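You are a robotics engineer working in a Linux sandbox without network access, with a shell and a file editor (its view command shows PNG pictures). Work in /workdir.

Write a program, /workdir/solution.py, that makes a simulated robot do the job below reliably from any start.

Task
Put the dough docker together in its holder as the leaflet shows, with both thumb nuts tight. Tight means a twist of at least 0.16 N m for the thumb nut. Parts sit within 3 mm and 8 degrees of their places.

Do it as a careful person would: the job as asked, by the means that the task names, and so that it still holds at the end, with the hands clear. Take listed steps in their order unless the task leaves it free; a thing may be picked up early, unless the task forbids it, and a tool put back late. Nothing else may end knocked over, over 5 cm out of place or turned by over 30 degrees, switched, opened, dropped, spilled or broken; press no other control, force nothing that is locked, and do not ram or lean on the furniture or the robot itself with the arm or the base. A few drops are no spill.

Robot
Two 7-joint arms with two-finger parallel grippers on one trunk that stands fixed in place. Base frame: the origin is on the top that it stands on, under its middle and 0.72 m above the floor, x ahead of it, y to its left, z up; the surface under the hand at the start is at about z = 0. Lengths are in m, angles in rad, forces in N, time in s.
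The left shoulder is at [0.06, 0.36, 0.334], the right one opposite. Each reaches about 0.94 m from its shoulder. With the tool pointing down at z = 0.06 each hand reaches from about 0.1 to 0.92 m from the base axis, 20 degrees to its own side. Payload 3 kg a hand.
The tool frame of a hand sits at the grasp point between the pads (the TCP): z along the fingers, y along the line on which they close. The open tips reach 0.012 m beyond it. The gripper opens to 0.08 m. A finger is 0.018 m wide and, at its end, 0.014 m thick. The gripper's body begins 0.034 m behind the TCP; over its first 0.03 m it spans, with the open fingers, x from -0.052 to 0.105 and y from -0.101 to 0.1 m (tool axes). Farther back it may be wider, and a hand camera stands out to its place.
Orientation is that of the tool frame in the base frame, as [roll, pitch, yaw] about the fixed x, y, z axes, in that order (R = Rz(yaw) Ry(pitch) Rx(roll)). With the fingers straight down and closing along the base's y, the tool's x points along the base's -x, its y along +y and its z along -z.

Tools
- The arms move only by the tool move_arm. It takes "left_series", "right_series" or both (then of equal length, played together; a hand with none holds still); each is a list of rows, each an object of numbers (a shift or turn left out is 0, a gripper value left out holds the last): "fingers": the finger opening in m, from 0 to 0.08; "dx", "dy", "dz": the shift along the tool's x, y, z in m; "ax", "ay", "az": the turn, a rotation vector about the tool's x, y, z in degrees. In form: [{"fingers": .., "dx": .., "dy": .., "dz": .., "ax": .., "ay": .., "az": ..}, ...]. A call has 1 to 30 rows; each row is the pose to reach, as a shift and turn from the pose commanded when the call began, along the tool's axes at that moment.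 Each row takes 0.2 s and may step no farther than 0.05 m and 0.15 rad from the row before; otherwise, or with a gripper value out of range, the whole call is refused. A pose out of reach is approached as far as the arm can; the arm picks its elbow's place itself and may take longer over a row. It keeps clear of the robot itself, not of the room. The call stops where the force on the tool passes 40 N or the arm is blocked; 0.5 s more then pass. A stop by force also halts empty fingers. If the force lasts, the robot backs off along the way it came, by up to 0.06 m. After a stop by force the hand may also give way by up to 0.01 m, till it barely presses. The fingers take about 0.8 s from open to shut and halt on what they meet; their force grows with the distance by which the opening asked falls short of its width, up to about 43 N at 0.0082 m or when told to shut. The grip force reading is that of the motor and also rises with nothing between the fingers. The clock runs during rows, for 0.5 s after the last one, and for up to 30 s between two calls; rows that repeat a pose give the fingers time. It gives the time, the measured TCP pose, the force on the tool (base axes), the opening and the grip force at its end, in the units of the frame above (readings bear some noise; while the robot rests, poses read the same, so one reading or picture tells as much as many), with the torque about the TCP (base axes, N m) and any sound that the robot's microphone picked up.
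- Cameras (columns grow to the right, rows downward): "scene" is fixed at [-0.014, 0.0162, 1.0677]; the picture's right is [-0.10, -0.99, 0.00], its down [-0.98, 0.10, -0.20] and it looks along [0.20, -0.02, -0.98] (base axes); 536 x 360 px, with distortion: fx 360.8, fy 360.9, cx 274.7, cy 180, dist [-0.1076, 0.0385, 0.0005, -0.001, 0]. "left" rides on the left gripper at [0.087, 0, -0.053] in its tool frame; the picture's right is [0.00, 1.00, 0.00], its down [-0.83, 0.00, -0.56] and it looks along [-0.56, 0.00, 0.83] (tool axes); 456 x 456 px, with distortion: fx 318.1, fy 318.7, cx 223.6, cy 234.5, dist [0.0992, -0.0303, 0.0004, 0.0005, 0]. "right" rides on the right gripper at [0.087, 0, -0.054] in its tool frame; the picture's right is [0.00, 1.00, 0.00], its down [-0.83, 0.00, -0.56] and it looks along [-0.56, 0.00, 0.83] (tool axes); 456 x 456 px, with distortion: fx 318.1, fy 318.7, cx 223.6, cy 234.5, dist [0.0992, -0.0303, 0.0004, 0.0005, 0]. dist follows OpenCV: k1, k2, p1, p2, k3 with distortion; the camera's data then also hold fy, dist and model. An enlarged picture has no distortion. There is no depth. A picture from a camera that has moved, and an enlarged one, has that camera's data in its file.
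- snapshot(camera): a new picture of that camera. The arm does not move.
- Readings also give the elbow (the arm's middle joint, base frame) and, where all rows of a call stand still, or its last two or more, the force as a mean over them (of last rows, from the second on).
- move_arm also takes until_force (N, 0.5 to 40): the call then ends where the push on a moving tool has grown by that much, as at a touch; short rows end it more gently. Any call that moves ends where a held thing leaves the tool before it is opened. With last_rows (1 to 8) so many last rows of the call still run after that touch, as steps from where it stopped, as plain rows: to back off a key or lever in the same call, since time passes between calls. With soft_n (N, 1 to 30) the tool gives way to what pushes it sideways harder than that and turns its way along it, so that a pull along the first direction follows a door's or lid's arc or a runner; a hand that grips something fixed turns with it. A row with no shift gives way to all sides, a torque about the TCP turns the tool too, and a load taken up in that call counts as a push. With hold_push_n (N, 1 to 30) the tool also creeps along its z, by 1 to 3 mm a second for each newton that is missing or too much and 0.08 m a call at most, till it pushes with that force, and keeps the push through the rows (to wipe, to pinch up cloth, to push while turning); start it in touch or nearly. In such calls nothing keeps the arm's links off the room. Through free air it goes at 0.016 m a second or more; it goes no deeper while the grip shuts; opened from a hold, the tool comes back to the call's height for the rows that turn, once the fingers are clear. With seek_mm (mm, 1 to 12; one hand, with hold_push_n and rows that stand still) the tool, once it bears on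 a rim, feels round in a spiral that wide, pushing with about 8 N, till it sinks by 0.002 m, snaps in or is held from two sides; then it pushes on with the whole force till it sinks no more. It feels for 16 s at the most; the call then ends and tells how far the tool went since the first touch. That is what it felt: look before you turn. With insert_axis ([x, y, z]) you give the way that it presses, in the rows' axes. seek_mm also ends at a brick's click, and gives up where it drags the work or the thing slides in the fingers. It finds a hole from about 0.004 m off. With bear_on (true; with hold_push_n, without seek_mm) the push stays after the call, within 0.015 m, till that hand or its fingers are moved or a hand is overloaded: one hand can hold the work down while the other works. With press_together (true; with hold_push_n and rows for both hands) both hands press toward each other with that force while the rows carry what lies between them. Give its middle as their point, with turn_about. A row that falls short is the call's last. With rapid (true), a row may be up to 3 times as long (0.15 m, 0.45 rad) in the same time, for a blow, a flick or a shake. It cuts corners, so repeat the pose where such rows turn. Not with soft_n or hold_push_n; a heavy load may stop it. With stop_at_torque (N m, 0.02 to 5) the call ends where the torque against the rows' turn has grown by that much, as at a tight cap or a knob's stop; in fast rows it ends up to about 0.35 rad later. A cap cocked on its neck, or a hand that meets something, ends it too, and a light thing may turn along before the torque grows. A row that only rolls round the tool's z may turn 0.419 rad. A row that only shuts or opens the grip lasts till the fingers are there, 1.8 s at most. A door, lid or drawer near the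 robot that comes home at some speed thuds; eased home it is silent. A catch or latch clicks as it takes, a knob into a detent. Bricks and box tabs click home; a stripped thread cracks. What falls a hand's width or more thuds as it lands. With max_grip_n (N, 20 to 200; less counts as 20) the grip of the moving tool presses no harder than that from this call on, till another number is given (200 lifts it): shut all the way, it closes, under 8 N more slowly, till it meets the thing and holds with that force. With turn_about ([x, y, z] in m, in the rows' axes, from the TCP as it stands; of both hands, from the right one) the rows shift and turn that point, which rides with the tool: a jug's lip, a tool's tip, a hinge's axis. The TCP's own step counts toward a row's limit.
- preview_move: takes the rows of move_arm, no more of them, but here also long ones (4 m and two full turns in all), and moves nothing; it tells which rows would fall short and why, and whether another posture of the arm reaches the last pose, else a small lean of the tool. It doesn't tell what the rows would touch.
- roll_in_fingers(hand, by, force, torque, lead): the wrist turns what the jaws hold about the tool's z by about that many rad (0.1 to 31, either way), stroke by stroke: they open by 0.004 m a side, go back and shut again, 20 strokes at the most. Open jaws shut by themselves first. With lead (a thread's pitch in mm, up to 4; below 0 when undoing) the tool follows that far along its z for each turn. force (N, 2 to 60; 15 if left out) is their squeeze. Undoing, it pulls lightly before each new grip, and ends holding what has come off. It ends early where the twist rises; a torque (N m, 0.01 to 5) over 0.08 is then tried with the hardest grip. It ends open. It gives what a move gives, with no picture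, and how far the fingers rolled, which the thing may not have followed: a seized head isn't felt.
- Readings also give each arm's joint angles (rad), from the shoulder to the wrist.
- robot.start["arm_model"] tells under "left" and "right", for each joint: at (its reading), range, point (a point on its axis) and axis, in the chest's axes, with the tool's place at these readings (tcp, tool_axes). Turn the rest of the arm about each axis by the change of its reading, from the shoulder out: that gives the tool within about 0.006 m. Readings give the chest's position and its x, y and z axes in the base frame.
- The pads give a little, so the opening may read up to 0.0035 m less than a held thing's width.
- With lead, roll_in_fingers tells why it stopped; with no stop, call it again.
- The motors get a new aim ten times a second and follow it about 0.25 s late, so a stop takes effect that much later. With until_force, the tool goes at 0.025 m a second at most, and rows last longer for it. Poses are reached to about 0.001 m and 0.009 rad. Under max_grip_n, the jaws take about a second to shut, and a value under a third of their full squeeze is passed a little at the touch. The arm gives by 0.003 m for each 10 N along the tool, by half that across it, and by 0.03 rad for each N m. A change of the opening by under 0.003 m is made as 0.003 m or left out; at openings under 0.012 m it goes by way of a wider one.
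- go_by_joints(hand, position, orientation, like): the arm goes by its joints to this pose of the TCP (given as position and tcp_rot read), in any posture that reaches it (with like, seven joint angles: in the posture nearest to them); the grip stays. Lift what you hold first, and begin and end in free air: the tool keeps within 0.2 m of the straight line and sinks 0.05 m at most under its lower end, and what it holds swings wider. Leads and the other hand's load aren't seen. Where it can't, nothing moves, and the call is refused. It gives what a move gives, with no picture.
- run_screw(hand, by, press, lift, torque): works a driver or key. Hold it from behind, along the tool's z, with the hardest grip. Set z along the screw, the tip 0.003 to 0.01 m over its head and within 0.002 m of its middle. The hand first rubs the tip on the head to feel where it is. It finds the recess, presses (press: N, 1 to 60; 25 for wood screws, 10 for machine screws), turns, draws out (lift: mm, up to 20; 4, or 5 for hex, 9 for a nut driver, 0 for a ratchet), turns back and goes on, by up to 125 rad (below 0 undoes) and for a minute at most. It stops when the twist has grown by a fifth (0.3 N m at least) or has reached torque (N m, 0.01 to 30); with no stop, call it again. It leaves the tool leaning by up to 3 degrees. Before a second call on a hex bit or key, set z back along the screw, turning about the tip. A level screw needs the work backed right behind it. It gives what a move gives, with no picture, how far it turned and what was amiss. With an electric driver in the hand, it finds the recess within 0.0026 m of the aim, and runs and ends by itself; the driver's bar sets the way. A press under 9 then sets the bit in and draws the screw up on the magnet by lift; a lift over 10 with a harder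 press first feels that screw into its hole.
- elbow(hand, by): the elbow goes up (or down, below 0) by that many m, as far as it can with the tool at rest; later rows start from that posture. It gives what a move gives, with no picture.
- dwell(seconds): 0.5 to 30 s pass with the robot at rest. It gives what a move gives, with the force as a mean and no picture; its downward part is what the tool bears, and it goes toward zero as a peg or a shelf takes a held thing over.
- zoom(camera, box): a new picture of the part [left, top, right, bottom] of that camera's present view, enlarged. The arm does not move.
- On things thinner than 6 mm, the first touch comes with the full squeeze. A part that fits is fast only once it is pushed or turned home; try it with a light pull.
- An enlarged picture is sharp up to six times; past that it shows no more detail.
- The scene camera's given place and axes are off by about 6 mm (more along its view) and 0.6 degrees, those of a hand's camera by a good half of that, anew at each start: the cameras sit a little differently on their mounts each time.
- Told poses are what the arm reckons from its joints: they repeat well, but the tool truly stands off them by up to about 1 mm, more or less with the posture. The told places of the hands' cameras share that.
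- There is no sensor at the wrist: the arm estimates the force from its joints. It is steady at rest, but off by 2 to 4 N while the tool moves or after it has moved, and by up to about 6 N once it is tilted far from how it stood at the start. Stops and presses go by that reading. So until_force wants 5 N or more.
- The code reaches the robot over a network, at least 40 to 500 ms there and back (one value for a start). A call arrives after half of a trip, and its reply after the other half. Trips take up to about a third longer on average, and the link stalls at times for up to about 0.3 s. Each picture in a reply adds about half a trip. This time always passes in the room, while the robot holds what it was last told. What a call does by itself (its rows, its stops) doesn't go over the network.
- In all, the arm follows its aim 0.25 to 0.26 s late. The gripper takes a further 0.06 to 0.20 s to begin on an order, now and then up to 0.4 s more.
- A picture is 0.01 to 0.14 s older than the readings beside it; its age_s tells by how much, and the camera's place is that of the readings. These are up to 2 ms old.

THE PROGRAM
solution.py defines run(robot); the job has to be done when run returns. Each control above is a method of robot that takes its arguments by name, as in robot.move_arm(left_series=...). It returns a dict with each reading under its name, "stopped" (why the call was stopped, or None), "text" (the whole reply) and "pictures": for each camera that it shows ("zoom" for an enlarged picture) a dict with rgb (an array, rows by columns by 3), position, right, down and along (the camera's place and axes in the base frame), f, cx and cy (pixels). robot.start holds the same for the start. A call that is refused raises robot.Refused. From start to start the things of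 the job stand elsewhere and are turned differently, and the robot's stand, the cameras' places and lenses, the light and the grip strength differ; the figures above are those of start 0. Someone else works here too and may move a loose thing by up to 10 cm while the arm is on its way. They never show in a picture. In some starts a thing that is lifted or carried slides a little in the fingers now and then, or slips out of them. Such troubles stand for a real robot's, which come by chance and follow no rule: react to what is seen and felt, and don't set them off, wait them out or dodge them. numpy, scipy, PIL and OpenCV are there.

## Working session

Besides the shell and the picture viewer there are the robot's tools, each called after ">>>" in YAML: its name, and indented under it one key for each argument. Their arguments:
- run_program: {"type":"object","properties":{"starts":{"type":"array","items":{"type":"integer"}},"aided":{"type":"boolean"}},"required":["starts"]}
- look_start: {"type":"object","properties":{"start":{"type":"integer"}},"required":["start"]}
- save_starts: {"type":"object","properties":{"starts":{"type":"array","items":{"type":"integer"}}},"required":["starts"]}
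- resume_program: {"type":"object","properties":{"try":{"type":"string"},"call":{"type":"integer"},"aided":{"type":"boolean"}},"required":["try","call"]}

Start 0 reads:
time_s: 0.0
left_position: [0.6297, 0.2061, 0.3469]
left_tcp_rot: [-3.141, -0.002, -3.14]
left_wrist_force: [0.0, 0.0, 0.0]
left_moment: [0.0, 0.0, 0.0]
left_grip_width: 0.0799
left_grip_force: 0.0
left_joint angles: [0.185, 0.117, 0.084, 1.881, -0.01, 1.145, 0.274]
left_elbow: [0.1751, 0.3322, 0.6379]
right_position: [0.558, -0.1824, 0.3089]
right_tcp_rot: [3.141, 0.0, 3.142]
right_wrist_force: [0.0, 0.0, 0.0]
right_moment: [0.0, 0.0, 0.0]
right_grip_width: 0.0799
right_grip_force: 0.1
right_joint angles: [0.239, -0.033, 0.103, 2.171, 0.003, 1.004, 0.339]
right_elbow: [0.128, -0.335, 0.6529]
chest position: [-0.0001, 0.0, 0.334]
chest axes: [[1.0, 0.0004, 0.0], [-0.0004, 1.0, 0.0], [0.0, 0.0, 1.0]]
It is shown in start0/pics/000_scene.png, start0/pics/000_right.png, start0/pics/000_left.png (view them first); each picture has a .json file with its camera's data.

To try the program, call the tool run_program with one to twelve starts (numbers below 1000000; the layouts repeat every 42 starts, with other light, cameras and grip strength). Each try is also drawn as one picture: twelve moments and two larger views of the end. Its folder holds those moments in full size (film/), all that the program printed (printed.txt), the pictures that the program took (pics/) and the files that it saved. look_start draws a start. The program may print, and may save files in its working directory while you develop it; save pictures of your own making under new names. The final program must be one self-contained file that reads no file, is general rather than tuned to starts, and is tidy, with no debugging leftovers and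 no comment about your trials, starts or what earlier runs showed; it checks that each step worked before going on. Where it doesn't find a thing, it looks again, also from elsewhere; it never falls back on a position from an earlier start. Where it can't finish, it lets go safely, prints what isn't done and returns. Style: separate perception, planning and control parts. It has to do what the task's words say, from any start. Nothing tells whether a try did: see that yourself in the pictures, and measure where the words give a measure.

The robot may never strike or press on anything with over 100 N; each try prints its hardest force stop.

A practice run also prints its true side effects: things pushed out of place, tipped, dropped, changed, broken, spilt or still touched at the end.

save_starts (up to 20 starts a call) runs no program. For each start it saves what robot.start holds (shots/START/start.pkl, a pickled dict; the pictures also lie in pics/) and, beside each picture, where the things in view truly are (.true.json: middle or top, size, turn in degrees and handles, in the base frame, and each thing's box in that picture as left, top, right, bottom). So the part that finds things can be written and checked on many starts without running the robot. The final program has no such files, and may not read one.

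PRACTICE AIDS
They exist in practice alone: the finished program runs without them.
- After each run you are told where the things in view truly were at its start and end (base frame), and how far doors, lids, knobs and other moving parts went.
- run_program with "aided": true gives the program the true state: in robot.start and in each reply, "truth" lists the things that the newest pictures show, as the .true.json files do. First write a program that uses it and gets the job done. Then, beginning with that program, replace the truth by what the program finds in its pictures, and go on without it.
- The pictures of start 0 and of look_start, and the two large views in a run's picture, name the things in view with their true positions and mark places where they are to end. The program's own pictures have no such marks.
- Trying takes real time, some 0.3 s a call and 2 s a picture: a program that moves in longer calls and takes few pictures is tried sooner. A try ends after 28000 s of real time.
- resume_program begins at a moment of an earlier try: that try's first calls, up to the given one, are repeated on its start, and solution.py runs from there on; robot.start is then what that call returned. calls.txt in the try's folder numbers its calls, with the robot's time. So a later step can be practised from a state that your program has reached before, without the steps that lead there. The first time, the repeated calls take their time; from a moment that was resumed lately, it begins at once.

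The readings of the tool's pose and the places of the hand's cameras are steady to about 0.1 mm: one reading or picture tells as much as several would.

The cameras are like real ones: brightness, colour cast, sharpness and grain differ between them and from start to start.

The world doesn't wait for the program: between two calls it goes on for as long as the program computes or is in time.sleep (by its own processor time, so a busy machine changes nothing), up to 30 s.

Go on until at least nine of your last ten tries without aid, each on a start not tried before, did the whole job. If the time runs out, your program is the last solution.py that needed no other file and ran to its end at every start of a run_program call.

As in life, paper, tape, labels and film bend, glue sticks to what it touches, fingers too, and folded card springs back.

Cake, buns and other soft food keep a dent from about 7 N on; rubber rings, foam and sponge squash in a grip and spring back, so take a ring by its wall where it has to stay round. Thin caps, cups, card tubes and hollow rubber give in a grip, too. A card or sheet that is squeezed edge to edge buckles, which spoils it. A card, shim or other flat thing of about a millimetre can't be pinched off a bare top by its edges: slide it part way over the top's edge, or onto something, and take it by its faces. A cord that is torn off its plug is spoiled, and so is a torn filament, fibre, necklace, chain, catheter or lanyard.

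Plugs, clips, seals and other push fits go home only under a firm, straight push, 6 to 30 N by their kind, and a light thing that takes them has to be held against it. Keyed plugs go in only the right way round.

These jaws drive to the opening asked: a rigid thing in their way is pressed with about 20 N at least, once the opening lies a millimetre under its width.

```bash
cd /workdir && ls -laR . | head -50 && cat start0/pics/*.json; nproc; free -g; python3 -V; pip list 2>/dev/null
```

```text
.:
total 16
drwxr-xr-x  4 agent agent 4096 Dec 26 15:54 .
drwxr-xr-x 22 root  root  4096 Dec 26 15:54 ..
drwxr-xr-x  2 agent agent 4096 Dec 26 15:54 pics
drwxr-xr-x  3 agent agent 4096 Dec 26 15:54 start0

./pics:
total 8
drwxr-xr-x 2 agent agent 4096 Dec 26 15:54 .
drwxr-xr-x 4 agent agent 4096 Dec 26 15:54 ..

./start0:
total 12
drwxr-xr-x 3 agent agent 4096 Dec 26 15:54 .
drwxr-xr-x 4 agent agent 4096 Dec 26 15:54 ..
drwxr-xr-x 2 agent agent 4096 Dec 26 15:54 pics

./start0/pics:
total 784
drwxr-xr-x 2 agent agent   4096 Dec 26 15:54 .
drwxr-xr-x 3 agent agent   4096 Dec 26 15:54 ..
-rw-r--r-- 1 agent agent    274 Jan  1  1970 000_left.json
-rw-r--r-- 1 agent agent 210796 Jan  1  1970 000_left.png
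-rw-r--r-- 1 agent agent    275 Jan  1  1970 000_right.json
-rw-r--r-- 1 agent agent 272065 Jan  1  1970 000_right.png
-rw-r--r-- 1 agent agent    276 Jan  1  1970 000_scene.json
-rw-r--r-- 1 agent agent 293665 Jan  1  1970 000_scene.png
{"position": [0.5432, 0.2062, 0.4008], "right": [-0.0021, 1.0, -0.0012], "down": [0.8279, 0.0024, 0.5609], "along": [0.5609, 0.0002, -0.8279], "f": 318.1, "cx": 223.6, "cy": 234.5, "fy": 318.7, "dist": [0.0992, -0.0303, 0.0004, 0.0005, 0], "model": "radial", "age_s": 0.068}{"position": [0.4713, -0.182, 0.3634], "right": [-0.0011, 1.0, -0.0018], "down": [0.8272, 0.0019, 0.5618], "along": [0.5618, -0.0008, -0.8273], "f": 318.1, "cx": 223.6, "cy": 234.5, "fy": 318.7, "dist": [0.0992, -0.0303, 0.0004, 0.0005, 0], "model": "radial", "age_s": 0.081}{"position": [-0.014, 0.0162, 1.0677], "right": [-0.1003, -0.995, 0.0], "down": [-0.9752, 0.0983, -0.1985], "along": [0.1975, -0.0199, -0.9801], "f": 360.8, "cx": 274.7, "cy": 180.0, "fy": 360.9, "dist": [-0.1076, 0.0385, 0.0005, -0.001, 0], "model": "radial", "age_s": 0.086}2
               total        used        free      shared  buff/cache   available
Mem:               3           0           3           0           0           3
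Swap:              0           0           0
Python 3.13.15
```

View /workdir/start0/pics/000_scene.png

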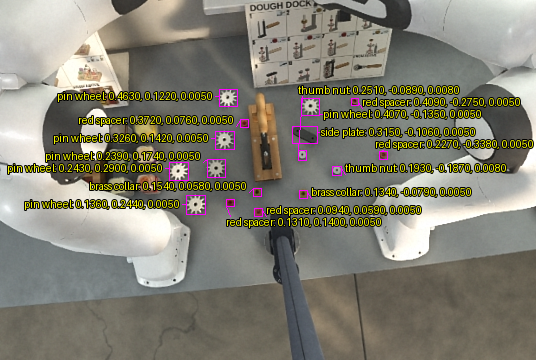

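View /workdir/start0/pics/000_right.png

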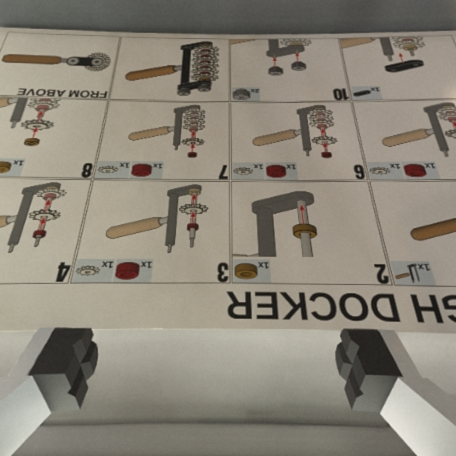

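View /workdir/start0/pics/000_left.png

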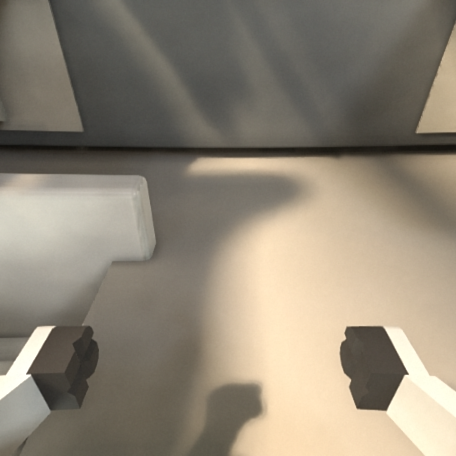

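>>> save_starts:
  starts: [0,1,2,3,4,5,6,7,8,9,10,11,12,13,14,15,16,17,18,19]

```text
shots/0: start.pkl, pics/000_scene.true.json, pics/000_right.true.json, pics/000_left.true.json
shots/1: start.pkl, pics/000_scene.true.json, pics/000_right.true.json, pics/000_left.true.json
shots/2: start.pkl, pics/000_scene.true.json, pics/000_right.true.json, pics/000_left.true.json
shots/3: start.pkl, pics/000_scene.true.json, pics/000_right.true.json, pics/000_left.true.json
shots/4: start.pkl, pics/000_scene.true.json, pics/000_right.true.json, pics/000_left.true.json
shots/5: start.pkl, pics/000_scene.true.json, pics/000_right.true.json, pics/000_left.true.json
shots/6: start.pkl, pics/000_scene.true.json, pics/000_right.true.json, pics/000_left.true.json
shots/7: start.pkl, pics/000_scene.true.json, pics/000_right.true.json, pics/000_left.true.json
shots/8: start.pkl, pics/000_scene.true.json, pics/000_right.true.json, pics/000_left.true.json
shots/9: start.pkl, pics/000_scene.true.json, pics/000_right.true.json, pics/000_left.true.json
shots/10: start.pkl, pics/000_scene.true.json, pics/000_right.true.json, pics/000_left.true.json
shots/11: start.pkl, pics/000_scene.true.json, pics/000_right.true.json, pics/000_left.true.json
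shots/12: start.pkl, pics/000_scene.true.json, pics/000_right.true.json, pics/000_left.true.json
shots/13: start.pkl, pics/000_scene.true.json, pics/000_right.true.json, pics/000_left.true.json
shots/14: start.pkl, pics/000_scene.true.json, pics/000_right.true.json, pics/000_left.true.json
shots/15: start.pkl, pics/000_scene.true.json, pics/000_right.true.json, pics/000_left.true.json
shots/16: start.pkl, pics/000_scene.true.json, pics/000_right.true.json, pics/000_left.true.json
shots/17: start.pkl, pics/000_scene.true.json, pics/000_right.true.json, pics/000_left.true.json
shots/18: start.pkl, pics/000_scene.true.json, pics/000_right.true.json, pics/000_left.true.json
shots/19: start.pkl, pics/000_scene.true.json, pics/000_right.true.json, pics/000_left.true.json
```

>>> look_start:
  start: 1

```text
time_s: 0.0
left_position: [0.5933, 0.3063, 0.3412]
left_tcp_rot: [3.14, 0.0, -3.141]
left_wrist_force: [0.0, 0.0, 0.0]
left_moment: [0.0, 0.0, 0.0]
left_grip_width: 0.08
left_grip_force: 0.0
left_joint angles: [0.052, -0.04, 0.049, 2.093, 0.002, 1.089, 0.099]
left_elbow: [0.129, 0.3522, 0.6529]
right_position: [0.532, -0.0841, 0.3787]
right_tcp_rot: [-3.14, -0.002, -3.141]
right_wrist_force: [0.0, 0.0, 0.0]
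right_moment: [0.0, 0.0, 0.0]
right_grip_width: 0.08
right_grip_force: 0.1
right_joint angles: [0.443, -0.033, 0.084, 1.986, 0.003, 1.19, 0.527]
right_elbow: [0.1219, -0.3231, 0.6529]
chest position: [0.0003, -0.0001, 0.3341]
chest axes: [[1.0, 0.0, 0.0], [0.0, 1.0, 0.0], [0.0, 0.0, 1.0]]
pictures: runs/002_start1/pics/000_scene.png, runs/002_start1/pics/000_right.png, runs/002_start1/pics/000_left.png
```

```bash
cd /workdir && cat shots/0/pics/000_scene.true.json; echo; cat shots/0/pics/000_right.true.json; echo; python3 -c "
import pickle
d=pickle.load(open('shots/0/start.pkl','rb'))
for k,v in d.items():
    if k=='pictures':
        for c,p in v.items(): print(c,{a:(b.shape if hasattr(b,'shape') and b.size>20 else b) for a,b in p.items()})
    else: print(k,repr(v))
"; python3 -c "
import cv2,scipy,numpy,PIL;print(cv2.__version__,scipy.__version__,numpy.__version__,PIL.__version__)"; python3 -c "import torch"; python3 -c "import matplotlib"; python3 -c "import sklearn"; which gcc g++ cc
```

```text
{"time_s": 0.0, "things": [{"name": "brass collar", "centre": [0.154, 0.058, 0.005], "size": [0.025, 0.025, 0.009], "yaw": 38.0, "tilt": 0, "foot_top_z": [0.0, 0.009], "box": [253, 188, 261, 196]}, {"name": "pin wheel", "centre": [0.239, 0.174, 0.005], "size": [0.058, 0.058, 0.009], "yaw": 106.0, "tilt": 0, "foot_top_z": [0.0, 0.009], "box": [207, 159, 225, 177]}, {"name": "red spacer", "centre": [0.131, 0.14, 0.005], "size": [0.022, 0.022, 0.01], "yaw": -85.0, "tilt": 0, "foot_top_z": [0.0, 0.01], "box": [226, 199, 234, 206]}, {"name": "pin wheel", "centre": [0.136, 0.244, 0.005], "size": [0.058, 0.058, 0.009], "yaw": 179.0, "tilt": 0, "foot_top_z": [0.0, 0.009], "box": [186, 195, 205, 214]}, {"name": "red spacer", "centre": [0.372, 0.076, 0.005], "size": [0.022, 0.022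, 0.01], "yaw": 97.0, "tilt": 0, "foot_top_z": [0.0, 0.01], "box": [240, 119, 248, 127]}, {"name": "pin wheel", "centre": [0.326, 0.142, 0.005], "size": [0.058, 0.058, 0.009], "yaw": -2.0, "tilt": 0, "foot_top_z": [0.0, 0.009], "box": [215, 131, 234, 149]}, {"name": "red spacer", "centre": [0.409, -0.275, 0.005], "size": [0.022, 0.022, 0.01], "yaw": 20.0, "tilt": 0, "foot_top_z": [0.0, 0.01], "box": [351, 98, 358, 105]}, {"name": "pin wheel", "centre": [0.407, -0.135, 0.005], "size": [0.058, 0.058, 0.009], "yaw": 64.0, "tilt": 0, "foot_top_z": [0.0, 0.009], "box": [301, 98, 319, 115]}, {"name": "red spacer", "centre": [0.094, 0.059, 0.005], "size": [0.022, 0.022, 0.01], "yaw": 17.0, "tilt": 0, "foot_top_z": [0.0, 0.01], "box": [254, 208, 262, 216]}, {"name": "pin wheel", "centre": [0.463, 0.122, 0.005], "size": [0.058, 0.058, 0.009], "yaw": -86.0, "tilt": 0, "foot_top_z": [0.0, 0.009], "box": [219, 89, 237, 106]}, {"name": "red spacer", "centre": [0.227, -0.338, 0.005], "size": [0.022, 0.022, 0.01], "yaw": -142.0, "tilt": 0, "foot_top_z": [0.0, 0.01], "box": [379, 151, 387, 159]}, {"name": "pin wheel", "centre": [0.243, 0.29, 0.005], "size": [0.058, 0.058, 0.009], "yaw": 68.0, "tilt": 0, "foot_top_z": [0.0, 0.009], "box": [169, 162, 188, 180]}, {"name": "brass collar", "centre": [0.134, -0.079, 0.005], "size": [0.025, 0.025, 0.009], "yaw": 123.0, "tilt": 0, "foot_top_z": [0.0, 0.009], "box": [299, 190, 307, 198]}, {"name": "side plate", "centre": [0.315, -0.106, 0.005], "size": [0.026, 0.076, 0.009], "yaw": 147.0, "tilt": 0, "foot_top_z": [0.0, 0.009], "box": [292, 126, 317, 143]}, {"name": "thumb nut", "centre": [0.193, -0.187, 0.008], "size": [0.026, 0.026, 0.016], "yaw": -100.0, "tilt": 0, "foot_top_z": [0.0, 0.016], "box": [332, 166, 341, 175]}, {"name": "thumb nut",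 "centre": [0.251, -0.089, 0.008], "size": [0.026, 0.026, 0.016], "yaw": -168.0, "tilt": 0, "foot_top_z": [0.0, 0.016], "box": [298, 150, 306, 160]}]}
{"time_s": 0.0, "things": [{"name": "brass collar", "centre": [0.154, 0.058, 0.005], "size": [0.025, 0.025, 0.009], "yaw": 38.0, "tilt": 0, "foot_top_z": [0.0, 0.009]}, {"name": "pin wheel", "centre": [0.239, 0.174, 0.005], "size": [0.058, 0.058, 0.009], "yaw": 106.0, "tilt": 0, "foot_top_z": [0.0, 0.009]}, {"name": "red spacer", "centre": [0.131, 0.14, 0.005], "size": [0.022, 0.022, 0.01], "yaw": -85.0, "tilt": 0, "foot_top_z": [0.0, 0.01]}, {"name": "pin wheel", "centre": [0.136, 0.244, 0.005], "size": [0.058, 0.058, 0.009], "yaw": 179.0, "tilt": 0, "foot_top_z": [0.0, 0.009]}, {"name": "red spacer", "centre": [0.372, 0.076, 0.005], "size": [0.022, 0.022, 0.01], "yaw": 97.0, "tilt": 0, "foot_top_z": [0.0, 0.01]}, {"name": "pin wheel", "centre": [0.326, 0.142, 0.005], "size": [0.058, 0.058, 0.009], "yaw": -2.0, "tilt": 0, "foot_top_z": [0.0, 0.009]}, {"name": "red spacer", "centre": [0.409, -0.275, 0.005], "size": [0.022, 0.022, 0.01], "yaw": 20.0, "tilt": 0, "foot_top_z": [0.0, 0.01]}, {"name": "pin wheel", "centre": [0.407, -0.135, 0.005], "size": [0.058, 0.058, 0.009], "yaw": 64.0, "tilt": 0, "foot_top_z": [0.0, 0.009]}, {"name": "red spacer", "centre": [0.094, 0.059, 0.005], "size": [0.022, 0.022, 0.01], "yaw": 17.0, "tilt": 0, "foot_top_z": [0.0, 0.01]}, {"name": "pin wheel", "centre": [0.463, 0.122, 0.005], "size": [0.058, 0.058, 0.009], "yaw": -86.0, "tilt": 0, "foot_top_z": [0.0, 0.009]}, {"name": "red spacer", "centre": [0.227, -0.338, 0.005], "size": [0.022, 0.022, 0.01], "yaw": -142.0, "tilt": 0, "foot_top_z": [0.0, 0.01]}, {"name": "pin wheel", "centre": [0.243, 0.29, 0.005], "size": [0.058, 0.058, 0.009], "yaw":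 68.0, "tilt": 0, "foot_top_z": [0.0, 0.009]}, {"name": "brass collar", "centre": [0.134, -0.079, 0.005], "size": [0.025, 0.025, 0.009], "yaw": 123.0, "tilt": 0, "foot_top_z": [0.0, 0.009]}, {"name": "side plate", "centre": [0.315, -0.106, 0.005], "size": [0.026, 0.076, 0.009], "yaw": 147.0, "tilt": 0, "foot_top_z": [0.0, 0.009]}, {"name": "thumb nut", "centre": [0.193, -0.187, 0.008], "size": [0.026, 0.026, 0.016], "yaw": -100.0, "tilt": 0, "foot_top_z": [0.0, 0.016]}, {"name": "thumb nut", "centre": [0.251, -0.089, 0.008], "size": [0.026, 0.026, 0.016], "yaw": -168.0, "tilt": 0, "foot_top_z": [0.0, 0.016]}]}
stopped None
text 'time_s: 0.0\nleft_position: [0.6297, 0.2061, 0.3469]\nleft_tcp_rot: [-3.141, -0.002, -3.14]\nleft_wrist_force: [0.0, 0.0, 0.0]\nleft_moment: [0.0, 0.0, 0.0]\nleft_grip_width: 0.0799\nleft_grip_force: 0.0\nleft_joint angles: [0.185, 0.117, 0.084, 1.881, -0.01, 1.145, 0.274]\nleft_elbow: [0.1751, 0.3322, 0.6379]\nright_position: [0.558, -0.1824, 0.3089]\nright_tcp_rot: [3.141, 0.0, 3.142]\nright_wrist_force: [0.0, 0.0, 0.0]\nright_moment: [0.0, 0.0, 0.0]\nright_grip_width: 0.0799\nright_grip_force: 0.1\nright_joint angles: [0.239, -0.033, 0.103, 2.171, 0.003, 1.004, 0.339]\nright_elbow: [0.128, -0.335, 0.6529]\nchest position: [-0.0001, 0.0, 0.334]\nchest axes: [[1.0, 0.0004, 0.0], [-0.0004, 1.0, 0.0], [0.0, 0.0, 1.0]]'
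time_s 0.0
left_position [0.6297, 0.2061, 0.3469]
left_tcp_rot [-3.141, -0.002, -3.14]
left_wrist_force [0.0, 0.0, 0.0]
left_moment [0.0, 0.0, 0.0]
left_grip_width 0.0799
left_grip_force 0.0
left_joint angles [0.185, 0.117, 0.084, 1.881, -0.01, 1.145, 0.274]
left_elbow [0.1751, 0.3322, 0.6379]
right_position [0.558, -0.1824, 0.3089]
right_tcp_rot [3.141, 0.0, 3.142]
right_wrist_force [0.0, 0.0, 0.0]
right_moment [0.0, 0.0, 0.0]
right_grip_width 0.0799
right_grip_force 0.1
right_joint angles [0.239, -0.033, 0.103, 2.171, 0.003, 1.004, 0.339]
right_elbow [0.128, -0.335, 0.6529]
chest position [-0.0001, 0.0, 0.334]
chest axes [[1.0, 0.0004, 0.0], [-0.0004, 1.0, 0.0], [0.0, 0.0, 1.0]]
scene {'position': array([-0.014 ,  0.0162,  1.0677]), 'right': array([-0.1003, -0.995 ,  0.    ]), 'down': array([-0.9752,  0.0983, -0.1985]), 'along': array([ 0.1975, -0.0199, -0.9801]), 'f': 360.8, 'cx': 274.7, 'cy': 180.0, 'fy': 360.9, 'dist': array([-0.1076,  0.0385,  0.0005, -0.001 ,  0.    ]), 'model': 'radial', 'age_s': 0.086, 'rgb': (360, 536, 3)}
right {'position': array([ 0.4713, -0.182 ,  0.3634]), 'right': array([-0.0011,  1.    , -0.0018]), 'down': array([0.8272, 0.0019, 0.5618]), 'along': array([ 5.618e-01, -8.000e-04, -8.273e-01]), 'f': 318.1, 'cx': 223.6, 'cy': 234.5, 'fy': 318.7, 'dist': array([ 0.0992, -0.0303,  0.0004,  0.0005,  0.    ]), 'model': 'radial', 'age_s': 0.081, 'rgb': (456, 456, 3)}
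left {'position': array([0.5432, 0.2062, 0.4008]), 'right': array([-0.0021,  1.    , -0.0012]), 'down': array([0.8279, 0.0024, 0.5609]), 'along': array([ 5.609e-01,  2.000e-04, -8.279e-01]), 'f': 318.1, 'cx': 223.6, 'cy': 234.5, 'fy': 318.7, 'dist': array([ 0.0992, -0.0303,  0.0004,  0.0005,  0.    ]), 'model': 'radial', 'age_s': 0.068, 'rgb': (456, 456, 3)}
arm_model {'left': {'at': [0.18448, 0.11746, 0.0836, 1.88146, -0.01134, 1.14424, 0.27332], 'range': [[-2.86234, 2.86234], [-1.72788, 1.72788], [-2.86234, 2.86234], [0.10472, 3.03687], [-2.86234, 2.86234], [-0.57596, 3.12414], [-3.64774, 2.07694]], 'point': [[0.06, 0.36, 0.0], [0.06, 0.36, 0.0], [0.0964, 0.3532, 0.3139], [0.1754, 0.3315, 0.3042], [0.5452, 0.2293, 0.22], [0.5452, 0.2293, 0.22], [0.6298, 0.2057, 0.1129]], 'axis': [[0.0, 0.0, -1.0], [0.1835, 0.983, 0.0], [-0.1152, 0.0215, -0.9931], [0.2643, 0.9644, -0.0098], [-0.8765, 0.2444, 0.4148], [0.2688, 0.9632, 0.0005], [0.001, -0.0008, 1.0]], 'slides': [False, False, False, False, False, False, False], 'tcp': [0.6297, 0.2058, 0.0129], 'tool_axes': [[-1.0, -0.0012, 0.001], [-0.0012, 1.0, 0.0008], [-0.001, 0.0008, -1.0]]}, 'right': {'at': [0.23859, -0.03281, 0.10263, 2.17049, 0.00419, 1.00339, 0.33859], 'range': [[-2.86234, 2.86234], [-1.72788, 1.72788], [-2.86234, 2.86234], [0.10472, 3.03687], [-2.86234, 2.86234], [-0.57596, 3.12414], [-3.64774, 2.07694]], 'point': [[0.06, -0.36, 0.0], [0.06, -0.36, 0.0], [0.0499, -0.3624, 0.3159], [0.1276, -0.3348, 0.3186], [0.4748, -0.2121, 0.1819], [0.4748, -0.2121, 0.1819], [0.5578, -0.1828, 0.0749]], 'axis': [[0.0, 0.0, 1.0], [-0.2364, 0.9717, 0.0], [-0.0318, -0.0077, 0.9995], [-0.3346, 0.9424, -0.0034], [0.7955, 0.2805, -0.5372], [-0.3325, 0.9431, 0.0002], [0.0003, 0.0003, -1.0]], 'slides': [False, False, False, False, False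, False, False], 'tcp': [0.5578, -0.1827, -0.0251], 'tool_axes': [[-1.0, -0.0003, -0.0003], [-0.0003, 1.0, 0.0003], [0.0003, 0.0003, -1.0]]}}
4.12.0 1.16.1 2.3.5 12.3.0Traceback (most recent call last):
  File "<string>", line 1, in <module>
    import torch
ModuleNotFoundError: No module named 'torch'
Traceback (most recent call last):
  File "<string>", line 1, in <module>
    import matplotlib
ModuleNotFoundError: No module named 'matplotlib'
Traceback (most recent call last):
  File "<string>", line 1, in <module>
    import sklearn
ModuleNotFoundError: No module named 'sklearn'
which: no gcc in (/usr/local/sbin:/usr/local/bin:/usr/sbin:/usr/bin:/sbin:/bin)
which: no g++ in (/usr/local/sbin:/usr/local/bin:/usr/sbin:/usr/bin:/sbin:/bin)
which: no cc in (/usr/local/sbin:/usr/local/bin:/usr/sbin:/usr/bin:/sbin:/bin)
```

```bash
cd /workdir && mkdir -p view && python3 -c "
import cv2,numpy as np
ims=[cv2.imread(f'shots/{i}/pics/000_scene.png') for i in range(12)]
print([i.shape for i in ims])
cv2.imwrite('view/m.png',np.vstack([np.hstack(ims[r*3:r*3+3]) for r in range(4)]))
"
```

```text
[(360, 536, 3), (360, 536, 3), (360, 536, 3), (360, 536, 3), (360, 536, 3), (360, 536, 3), (360, 536, 3), (360, 536, 3), (360, 536, 3), (360, 536, 3), (360, 536, 3), (360, 536, 3)]
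```

View /workdir/view/m.png

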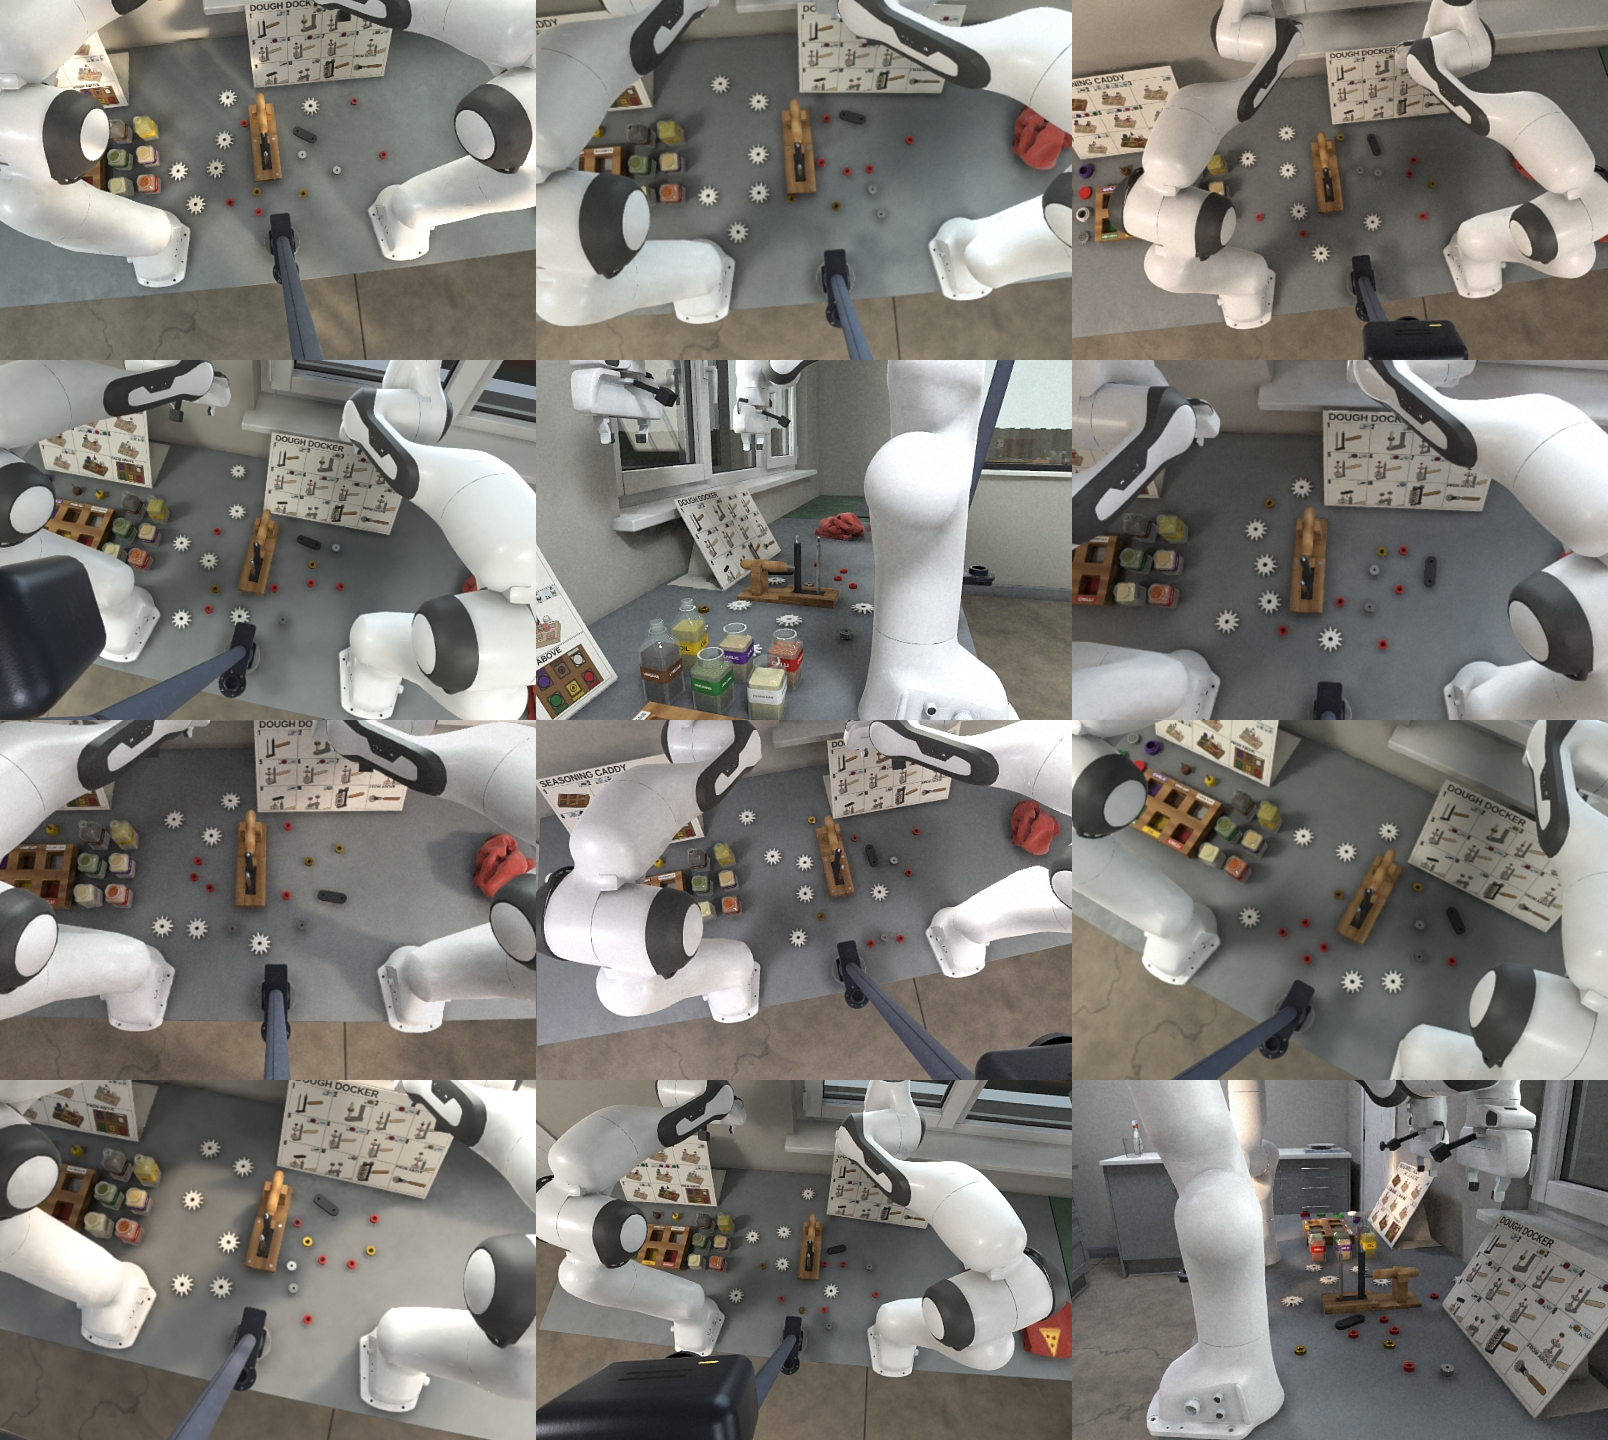

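>>> save_starts:
  starts: [20,21,22,23,24,25,26,27,28,29,30,31,32,33,34,35,36,37,38,39]

```text
shots/20: start.pkl, pics/000_scene.true.json, pics/000_right.true.json, pics/000_left.true.json
shots/21: start.pkl, pics/000_scene.true.json, pics/000_right.true.json, pics/000_left.true.json
shots/22: start.pkl, pics/000_scene.true.json, pics/000_right.true.json, pics/000_left.true.json
shots/23: start.pkl, pics/000_scene.true.json, pics/000_right.true.json, pics/000_left.true.json
shots/24: start.pkl, pics/000_scene.true.json, pics/000_right.true.json, pics/000_left.true.json
shots/25: start.pkl, pics/000_scene.true.json, pics/000_right.true.json, pics/000_left.true.json
shots/26: start.pkl, pics/000_scene.true.json, pics/000_right.true.json, pics/000_left.true.json
shots/27: start.pkl, pics/000_scene.true.json, pics/000_right.true.json, pics/000_left.true.json
shots/28: start.pkl, pics/000_scene.true.json, pics/000_right.true.json, pics/000_left.true.json
shots/29: start.pkl, pics/000_scene.true.json, pics/000_right.true.json, pics/000_left.true.json
shots/30: start.pkl, pics/000_scene.true.json, pics/000_right.true.json, pics/000_left.true.json
shots/31: start.pkl, pics/000_scene.true.json, pics/000_right.true.json, pics/000_left.true.json
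shots/32: start.pkl, pics/000_scene.true.json, pics/000_right.true.json, pics/000_left.true.json
shots/33: start.pkl, pics/000_scene.true.json, pics/000_right.true.json, pics/000_left.true.json
shots/34: start.pkl, pics/000_scene.true.json, pics/000_right.true.json, pics/000_left.true.json
shots/35: start.pkl, pics/000_scene.true.json, pics/000_right.true.json, pics/000_left.true.json
shots/36: start.pkl, pics/000_scene.true.json, pics/000_right.true.json, pics/000_left.true.json
shots/37: start.pkl, pics/000_scene.true.json, pics/000_right.true.json, pics/000_left.true.json
shots/38: start.pkl, pics/000_scene.true.json, pics/000_right.true.json, pics/000_left.true.json
shots/39: start.pkl, pics/000_scene.true.json, pics/000_right.true.json, pics/000_left.true.json
```

>>> save_starts:
  starts: [40,41,42,43,44,45]

```text
shots/40: start.pkl, pics/000_scene.true.json, pics/000_right.true.json, pics/000_left.true.json
shots/41: start.pkl, pics/000_scene.true.json, pics/000_right.true.json, pics/000_left.true.json
shots/42: start.pkl, pics/000_scene.true.json, pics/000_right.true.json, pics/000_left.true.json
shots/43: start.pkl, pics/000_scene.true.json, pics/000_right.true.json, pics/000_left.true.json
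shots/44: start.pkl, pics/000_scene.true.json, pics/000_right.true.json, pics/000_left.true.json
shots/45: start.pkl, pics/000_scene.true.json, pics/000_right.true.json, pics/000_left.true.json
```

View /workdir/runs/002_start1/pics/000_right.png

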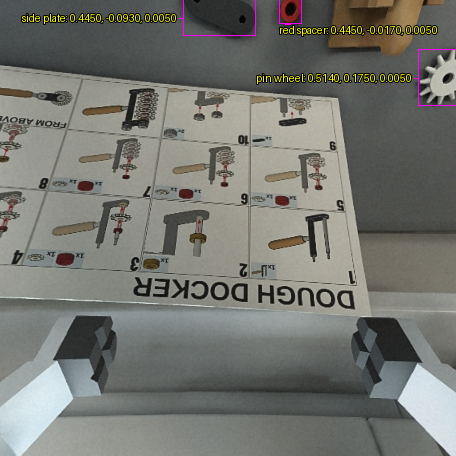

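```bash
cd /workdir && cat > stats.py <<'E'
import json,pickle,numpy as np,collections,cv2
col={'pin wheel':(255,255,255),'red spacer':(0,0,255),'brass collar':(0,200,255),'thumb nut':(255,200,0),'side plate':(0,255,0)}
im=np.zeros((800,1200,3),np.uint8)
def P(x,y): return (int(600-y*1200),int(750-x*1200))
for i in range(46):
    T={}
    for c in('scene','left','right'):
        for t in json.load(open(f'shots/{i}/pics/000_{c}.true.json'))['things']:
            T[(t['name'],tuple(t['centre']))]=t
    d=pickle.load(open(f'shots/{i}/start.pkl','rb'))
    cnt=collections.Counter(k[0] for k in T)
    xy=np.array([k[1] for k in T])
    D=np.linalg.norm(xy[:,None,:2]-xy[None,:,:2],axis=2)+np.eye(len(xy))
    r=np.array([max(t['size'][:2])/2 for t in T.values()])
    G=D-r[:,None]-r[None]
    print(i,list(cnt.values()),'x',xy[:,0].min(),xy[:,0].max(),'y',xy[:,1].min(),xy[:,1].max(),'z',sorted(set(xy[:,2].tolist())),'gap %.3f'%G.min(),np.round(d['pictures']['scene']['position'],2),d['left_position'],d['right_position'], round(d['pictures']['left']['f']),d['pictures']['left']['rgb'].shape[:2],d['pictures']['scene']['rgb'].shape[:2])
    for k,t in T.items(): cv2.circle(im,P(*k[1][:2]),5,col.get(k[0],(128,128,128)),-1)
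for x in np.arange(0,0.7,0.1): cv2.line(im,P(x,-.5),P(x,.5),(60,60,60))
for y in np.arange(-.5,.6,0.1): cv2.line(im,P(0,y),P(.7,y),(60,60,60))
cv2.imwrite('view/m.png',im)
print(set((t['name'],tuple(t['size'])) for t in T.values()))
E
python3 stats.py
```

```text
0 [2, 6, 5, 1, 2] x 0.094 0.463 y -0.338 0.29 z [0.005, 0.008] gap 0.015 [-0.01  0.02  1.07] [0.6297, 0.2061, 0.3469] [0.558, -0.1824, 0.3089] 318 (456, 456) (360, 536)
1 [2, 6, 5, 1, 2] x 0.142 0.58 y -0.25 0.33 z [0.005, 0.008] gap 0.027 [0.07 0.06 1.08] [0.5933, 0.3063, 0.3412] [0.532, -0.0841, 0.3787] 318 (456, 456) (360, 536)
2 [2, 6, 5, 1, 2] x 0.107 0.526 y -0.269 0.326 z [0.005, 0.008] gap 0.027 [-0.06  0.06  1.4 ] [0.5778, 0.1813, 0.4072] [0.4942, -0.2363, 0.3963] 318 (456, 456) (360, 536)
3 [2, 6, 5, 1, 2] x 0.065 0.605 y -0.241 0.273 z [0.005, 0.008] gap 0.025 [-0.11 -0.1   1.06] [0.53, 0.237, 0.3658] [0.4703, -0.239, 0.3847] 318 (456, 456) (360, 536)
4 [6, 3, 1, 1, 2, 1, 1, 1] x 0.166 0.612 y -0.263 0.32 z [0.005, 0.008, 0.063, 0.086, 0.12] gap -0.071 [0.08 0.86 0.38] [0.5868, 0.2289, 0.3949] [0.5162, -0.2303, 0.3731] 318 (456, 456) (360, 536)
5 [2, 6, 5, 1, 2] x 0.165 0.569 y -0.238 0.264 z [0.005, 0.008] gap 0.029 [ 0.09 -0.03  1.07] [0.4975, 0.3074, 0.3707] [0.6124, -0.1163, 0.383] 318 (456, 456) (360, 536)
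6 [2, 6, 5, 1, 2] x 0.136 0.551 y -0.177 0.306 z [0.005, 0.008] gap 0.026 [-0.01  0.01  1.07] [0.522, 0.2339, 0.3622] [0.5208, -0.1706, 0.3185] 318 (456, 456) (360, 536)
7 [2, 6, 5, 1, 2] x 0.062 0.572 y -0.327 0.234 z [0.005, 0.008] gap 0.024 [-0.03  0.11  1.09] [0.5336, 0.2364, 0.3285] [0.4913, -0.1605, 0.3682] 318 (456, 456) (360, 536)
8 [2, 6, 5, 1, 2] x 0.135 0.56 y -0.297 0.232 z [0.005, 0.008] gap 0.031 [ 0.03 -0.13  1.15] [0.6149, 0.3063, 0.3429] [0.6147, -0.2989, 0.4112] 318 (456, 456) (360, 536)
9 [2, 6, 5, 1, 2] x 0.085 0.496 y -0.256 0.24 z [0.005, 0.008] gap 0.032 [-0.04 -0.07  1.07] [0.5621, 0.1545, 0.3385] [0.5486, -0.2878, 0.3092] 318 (456, 456) (360, 536)
10 [2, 6, 5, 1, 2] x 0.066 0.62 y -0.291 0.236 z [0.005, 0.008] gap 0.018 [-0.08 -0.07  1.12] [0.5866, 0.2848, 0.3984] [0.4857, -0.1878, 0.4112] 318 (456, 456) (360, 536)
11 [2, 6, 5, 1, 2] x 0.159 0.653 y -0.347 0.238 z [0.005, 0.008] gap 0.008 [ 0.15 -0.93  0.46] [0.5314, 0.0946, 0.3232] [0.5147, -0.2619, 0.3331] 318 (456, 456) (360, 536)
12 [2, 6, 5, 1, 2] x 0.146 0.56 y -0.245 0.342 z [0.005, 0.008] gap 0.019 [ 0.09 -0.85  0.44] [0.5999, 0.2611, 0.3293] [0.5804, -0.1431, 0.363] 318 (456, 456) (360, 536)
13 [2, 6, 5, 1, 2] x 0.165 0.549 y -0.266 0.299 z [0.005, 0.008] gap 0.025 [ 0.12 -0.87  0.5 ] [0.5567, 0.2513, 0.3696] [0.5532, -0.2688, 0.4083] 318 (456, 456) (360, 536)
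14 [2, 6, 5, 1, 2] x 0.18 0.549 y -0.356 0.23 z [0.005, 0.008] gap 0.028 [-0.03 -0.09  1.1 ] [0.6056, 0.2517, 0.3144] [0.6223, -0.2407, 0.3815] 318 (456, 456) (360, 536)
15 [5, 5, 1, 1, 2, 1, 1] x 0.173 0.599 y -0.468 0.079 z [0.005, 0.008, 0.086, 0.12] gap -0.057 [-0.22 -1.34  0.57] [0.4803, -0.0669, 0.4119] [0.3142, -0.4216, 0.3489] 318 (456, 456) (360, 536)
16 [2, 6, 5, 1, 2] x 0.077 0.578 y -0.331 0.17 z [0.005, 0.008] gap 0.024 [-0.01 -0.08  1.13] [0.621, -0.0025, 0.3658] [0.3965, -0.4321, 0.4068] 318 (456, 456) (360, 536)
17 [2, 6, 5, 1, 2] x 0.065 0.529 y -0.22 0.298 z [0.005, 0.008] gap 0.031 [-0.12  0.08  1.43] [0.5167, 0.2441, 0.3049] [0.5672, -0.2316, 0.3521] 318 (456, 456) (360, 536)
18 [2, 6, 5, 1, 2] x 0.088 0.524 y -0.256 0.299 z [0.005, 0.008] gap 0.043 [ 0.03 -0.03  1.05] [0.4205, 0.3695, 0.3427] [0.5858, -0.0955, 0.3604] 318 (456, 456) (360, 536)
19 [2, 6, 5, 1, 2] x 0.063 0.465 y -0.262 0.289 z [0.005, 0.008] gap 0.029 [-0.05 -0.05  1.01] [0.495, 0.2966, 0.3084] [0.5842, -0.1755, 0.3824] 318 (456, 456) (360, 536)
20 [2, 6, 5, 1, 2] x 0.014 0.495 y -0.352 0.185 z [0.005, 0.008] gap 0.022 [-0.06  0.    1.04] [0.6007, 0.128, 0.3282] [0.4461, -0.338, 0.3191] 318 (456, 456) (360, 536)
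21 [2, 4, 4, 1, 1, 1, 1, 1] x 0.011 0.526 y -0.274 0.455 z [0.005, 0.008, 0.063, 0.12] gap -0.034 [-0.38  0.53  0.52] [0.6238, 0.2721, 0.347] [0.6136, -0.3109, 0.3509] 318 (456, 456) (360, 536)
22 [2, 6, 5, 1, 2] x 0.122 0.556 y -0.296 0.236 z [0.005, 0.008] gap 0.009 [-0.08 -0.04  1.07] [0.5666, 0.1378, 0.3817] [0.5608, -0.368, 0.4033] 318 (456, 456) (360, 536)
23 [2, 6, 5, 1, 2] x 0.148 0.592 y -0.357 0.218 z [0.005, 0.008] gap 0.037 [ 0.06 -0.05  1.04] [0.6197, 0.1456, 0.3437] [0.5419, -0.2144, 0.3956] 318 (456, 456) (360, 536)
24 [2, 6, 3, 1, 2, 1, 1] x 0.157 0.593 y -0.336 0.222 z [0.005, 0.008, 0.086, 0.12] gap -0.039 [ 0.08 -1.29  0.65] [0.6433, 0.1187, 0.3363] [0.5001, -0.3553, 0.329] 318 (456, 456) (360, 536)
25 [2, 6, 5, 1, 2] x 0.086 0.607 y -0.216 0.331 z [0.005, 0.008] gap 0.018 [-0.01  0.09  1.05] [0.5524, 0.2048, 0.3018] [0.4676, -0.2792, 0.4018] 318 (456, 456) (360, 536)
26 [2, 6, 5, 1, 2] x 0.142 0.575 y -0.305 0.219 z [0.005, 0.008] gap 0.022 [ 0.03 -0.04  1.1 ] [0.5969, 0.2275, 0.3323] [0.5876, -0.2066, 0.3882] 318 (456, 456) (360, 536)
27 [2, 6, 4, 1, 2, 1] x 0.136 0.526 y -0.373 0.228 z [0.005, 0.008, 0.086] gap -0.035 [ 0.03 -0.67  0.89] [0.4827, 0.0505, 0.3875] [0.4223, -0.3024, 0.372] 318 (456, 456) (360, 536)
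28 [2, 6, 5, 1, 2] x 0.127 0.546 y -0.287 0.25 z [0.005, 0.008] gap 0.032 [ 0.14 -0.93  0.55] [0.5517, 0.029, 0.3899] [0.5783, -0.389, 0.3851] 318 (456, 456) (360, 536)
29 [2, 6, 5, 1, 2] x 0.17 0.521 y -0.229 0.332 z [0.005, 0.008] gap 0.013 [-0.04  0.13  1.1 ] [0.5014, 0.1974, 0.3673] [0.4905, -0.1782, 0.3965] 318 (456, 456) (360, 536)
30 [1, 6, 5, 1, 2, 1] x 0.087 0.618 y -0.331 0.204 z [0.005, 0.008, 0.12] gap -0.041 [ 0.2  -0.92  0.53] [0.6162, 0.1779, 0.3714] [0.5029, -0.2721, 0.3769] 318 (456, 456) (360, 536)
31 [2, 6, 5, 1, 2] x 0.122 0.498 y -0.28 0.239 z [0.005, 0.008] gap 0.010 [ 0.18 -0.8   0.83] [0.466, 0.2249, 0.3865] [0.477, -0.2423, 0.3809] 318 (456, 456) (360, 536)
32 [2, 5, 4, 1, 2, 1, 1] x 0.234 0.647 y -0.383 0.305 z [0.005, 0.008, 0.063] gap 0.030 [ 0.04 -0.96  0.45] [0.5873, 0.1607, 0.3083] [0.4122, -0.3085, 0.3588] 318 (456, 456) (360, 536)
33 [2, 6, 5, 1, 2] x 0.138 0.552 y -0.364 0.181 z [0.005, 0.008] gap 0.032 [ 0.16 -0.94  0.42] [0.5093, 0.0759, 0.347] [0.4252, -0.3373, 0.3804] 318 (456, 456) (360, 536)
34 [2, 6, 5, 1, 2] x 0.147 0.472 y -0.332 0.22 z [0.005, 0.008] gap 0.031 [ 0.13 -0.99  0.44] [0.4906, 0.151, 0.3385] [0.5404, -0.3912, 0.4037] 318 (456, 456) (360, 536)
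35 [2, 6, 5, 1, 2] x 0.065 0.488 y -0.266 0.223 z [0.005, 0.008] gap 0.029 [-0.17  0.01  1.42] [0.6438, 0.1809, 0.3785] [0.5619, -0.415, 0.403] 318 (456, 456) (360, 536)
36 [2, 3, 5, 1, 2, 1, 1, 1] x 0.125 0.615 y -0.329 0.32 z [0.005, 0.008, 0.063, 0.086, 0.12] gap -0.045 [-0.03  0.32  0.94] [0.5273, 0.1586, 0.3164] [0.4822, -0.2345, 0.3929] 318 (456, 456) (360, 536)
37 [2, 6, 5, 1, 2] x 0.154 0.621 y -0.348 0.206 z [0.005, 0.008] gap 0.032 [-0.16 -0.09  1.4 ] [0.5076, 0.1219, 0.3104] [0.4938, -0.3558, 0.3389] 318 (456, 456) (360, 536)
38 [2, 6, 5, 1, 2] x 0.142 0.609 y -0.385 0.213 z [0.005, 0.008] gap 0.025 [ 0.15 -0.93  0.56] [0.4815, 0.0574, 0.4095] [0.533, -0.3428, 0.3356] 318 (456, 456) (360, 536)
39 [2, 6, 5, 1, 2] x 0.145 0.58 y -0.31 0.205 z [0.005, 0.008] gap 0.017 [ 0.11 -0.96  0.44] [0.5801, 0.1425, 0.3137] [0.4356, -0.3111, 0.3941] 318 (456, 456) (360, 536)
40 [2, 5, 5, 1, 2, 1] x 0.169 0.627 y -0.234 0.292 z [0.005, 0.008, 0.12] gap -0.029 [ 0.09 -0.84  0.53] [0.4983, 0.2234, 0.3141] [0.6025, -0.2332, 0.3422] 318 (456, 456) (360, 536)
41 [2, 6, 5, 1, 2] x 0.13 0.54 y -0.213 0.374 z [0.005, 0.008] gap 0.020 [0.04 0.09 1.13] [0.4945, 0.363, 0.3449] [0.5158, -0.0575, 0.3863] 318 (456, 456) (360, 536)
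42 [2, 6, 5, 1, 2] x 0.094 0.463 y -0.338 0.29 z [0.005, 0.008] gap 0.015 [-0.01 -0.02  1.07] [0.5696, 0.2537, 0.3329] [0.5211, -0.2795, 0.3318] 318 (456, 456) (360, 536)
43 [2, 6, 5, 1, 2] x 0.142 0.579 y -0.25 0.33 z [0.005, 0.008] gap 0.027 [-0.04 -0.05  1.04] [0.4669, 0.3268, 0.3127] [0.5156, -0.1292, 0.3452] 318 (456, 456) (360, 536)
44 [2, 6, 5, 1, 2] x 0.107 0.526 y -0.269 0.326 z [0.005, 0.008] gap 0.027 [ 0.14 -0.83  0.47] [0.4966, 0.2207, 0.3467] [0.5216, -0.2447, 0.3282] 318 (456, 456) (360, 536)
45 [2, 6, 5, 1, 2] x 0.066 0.605 y -0.241 0.272 z [0.005, 0.008] gap 0.025 [-0.02  0.03  1.12] [0.5417, 0.2207, 0.4028] [0.6017, -0.3008, 0.3245] 318 (456, 456) (360, 536)
{('thumb nut', (0.026, 0.026, 0.016)), ('brass collar', (0.025, 0.025, 0.009)), ('pin wheel', (0.058, 0.058, 0.009)), ('red spacer', (0.022, 0.022, 0.01)), ('side plate', (0.026, 0.076, 0.009))}
```

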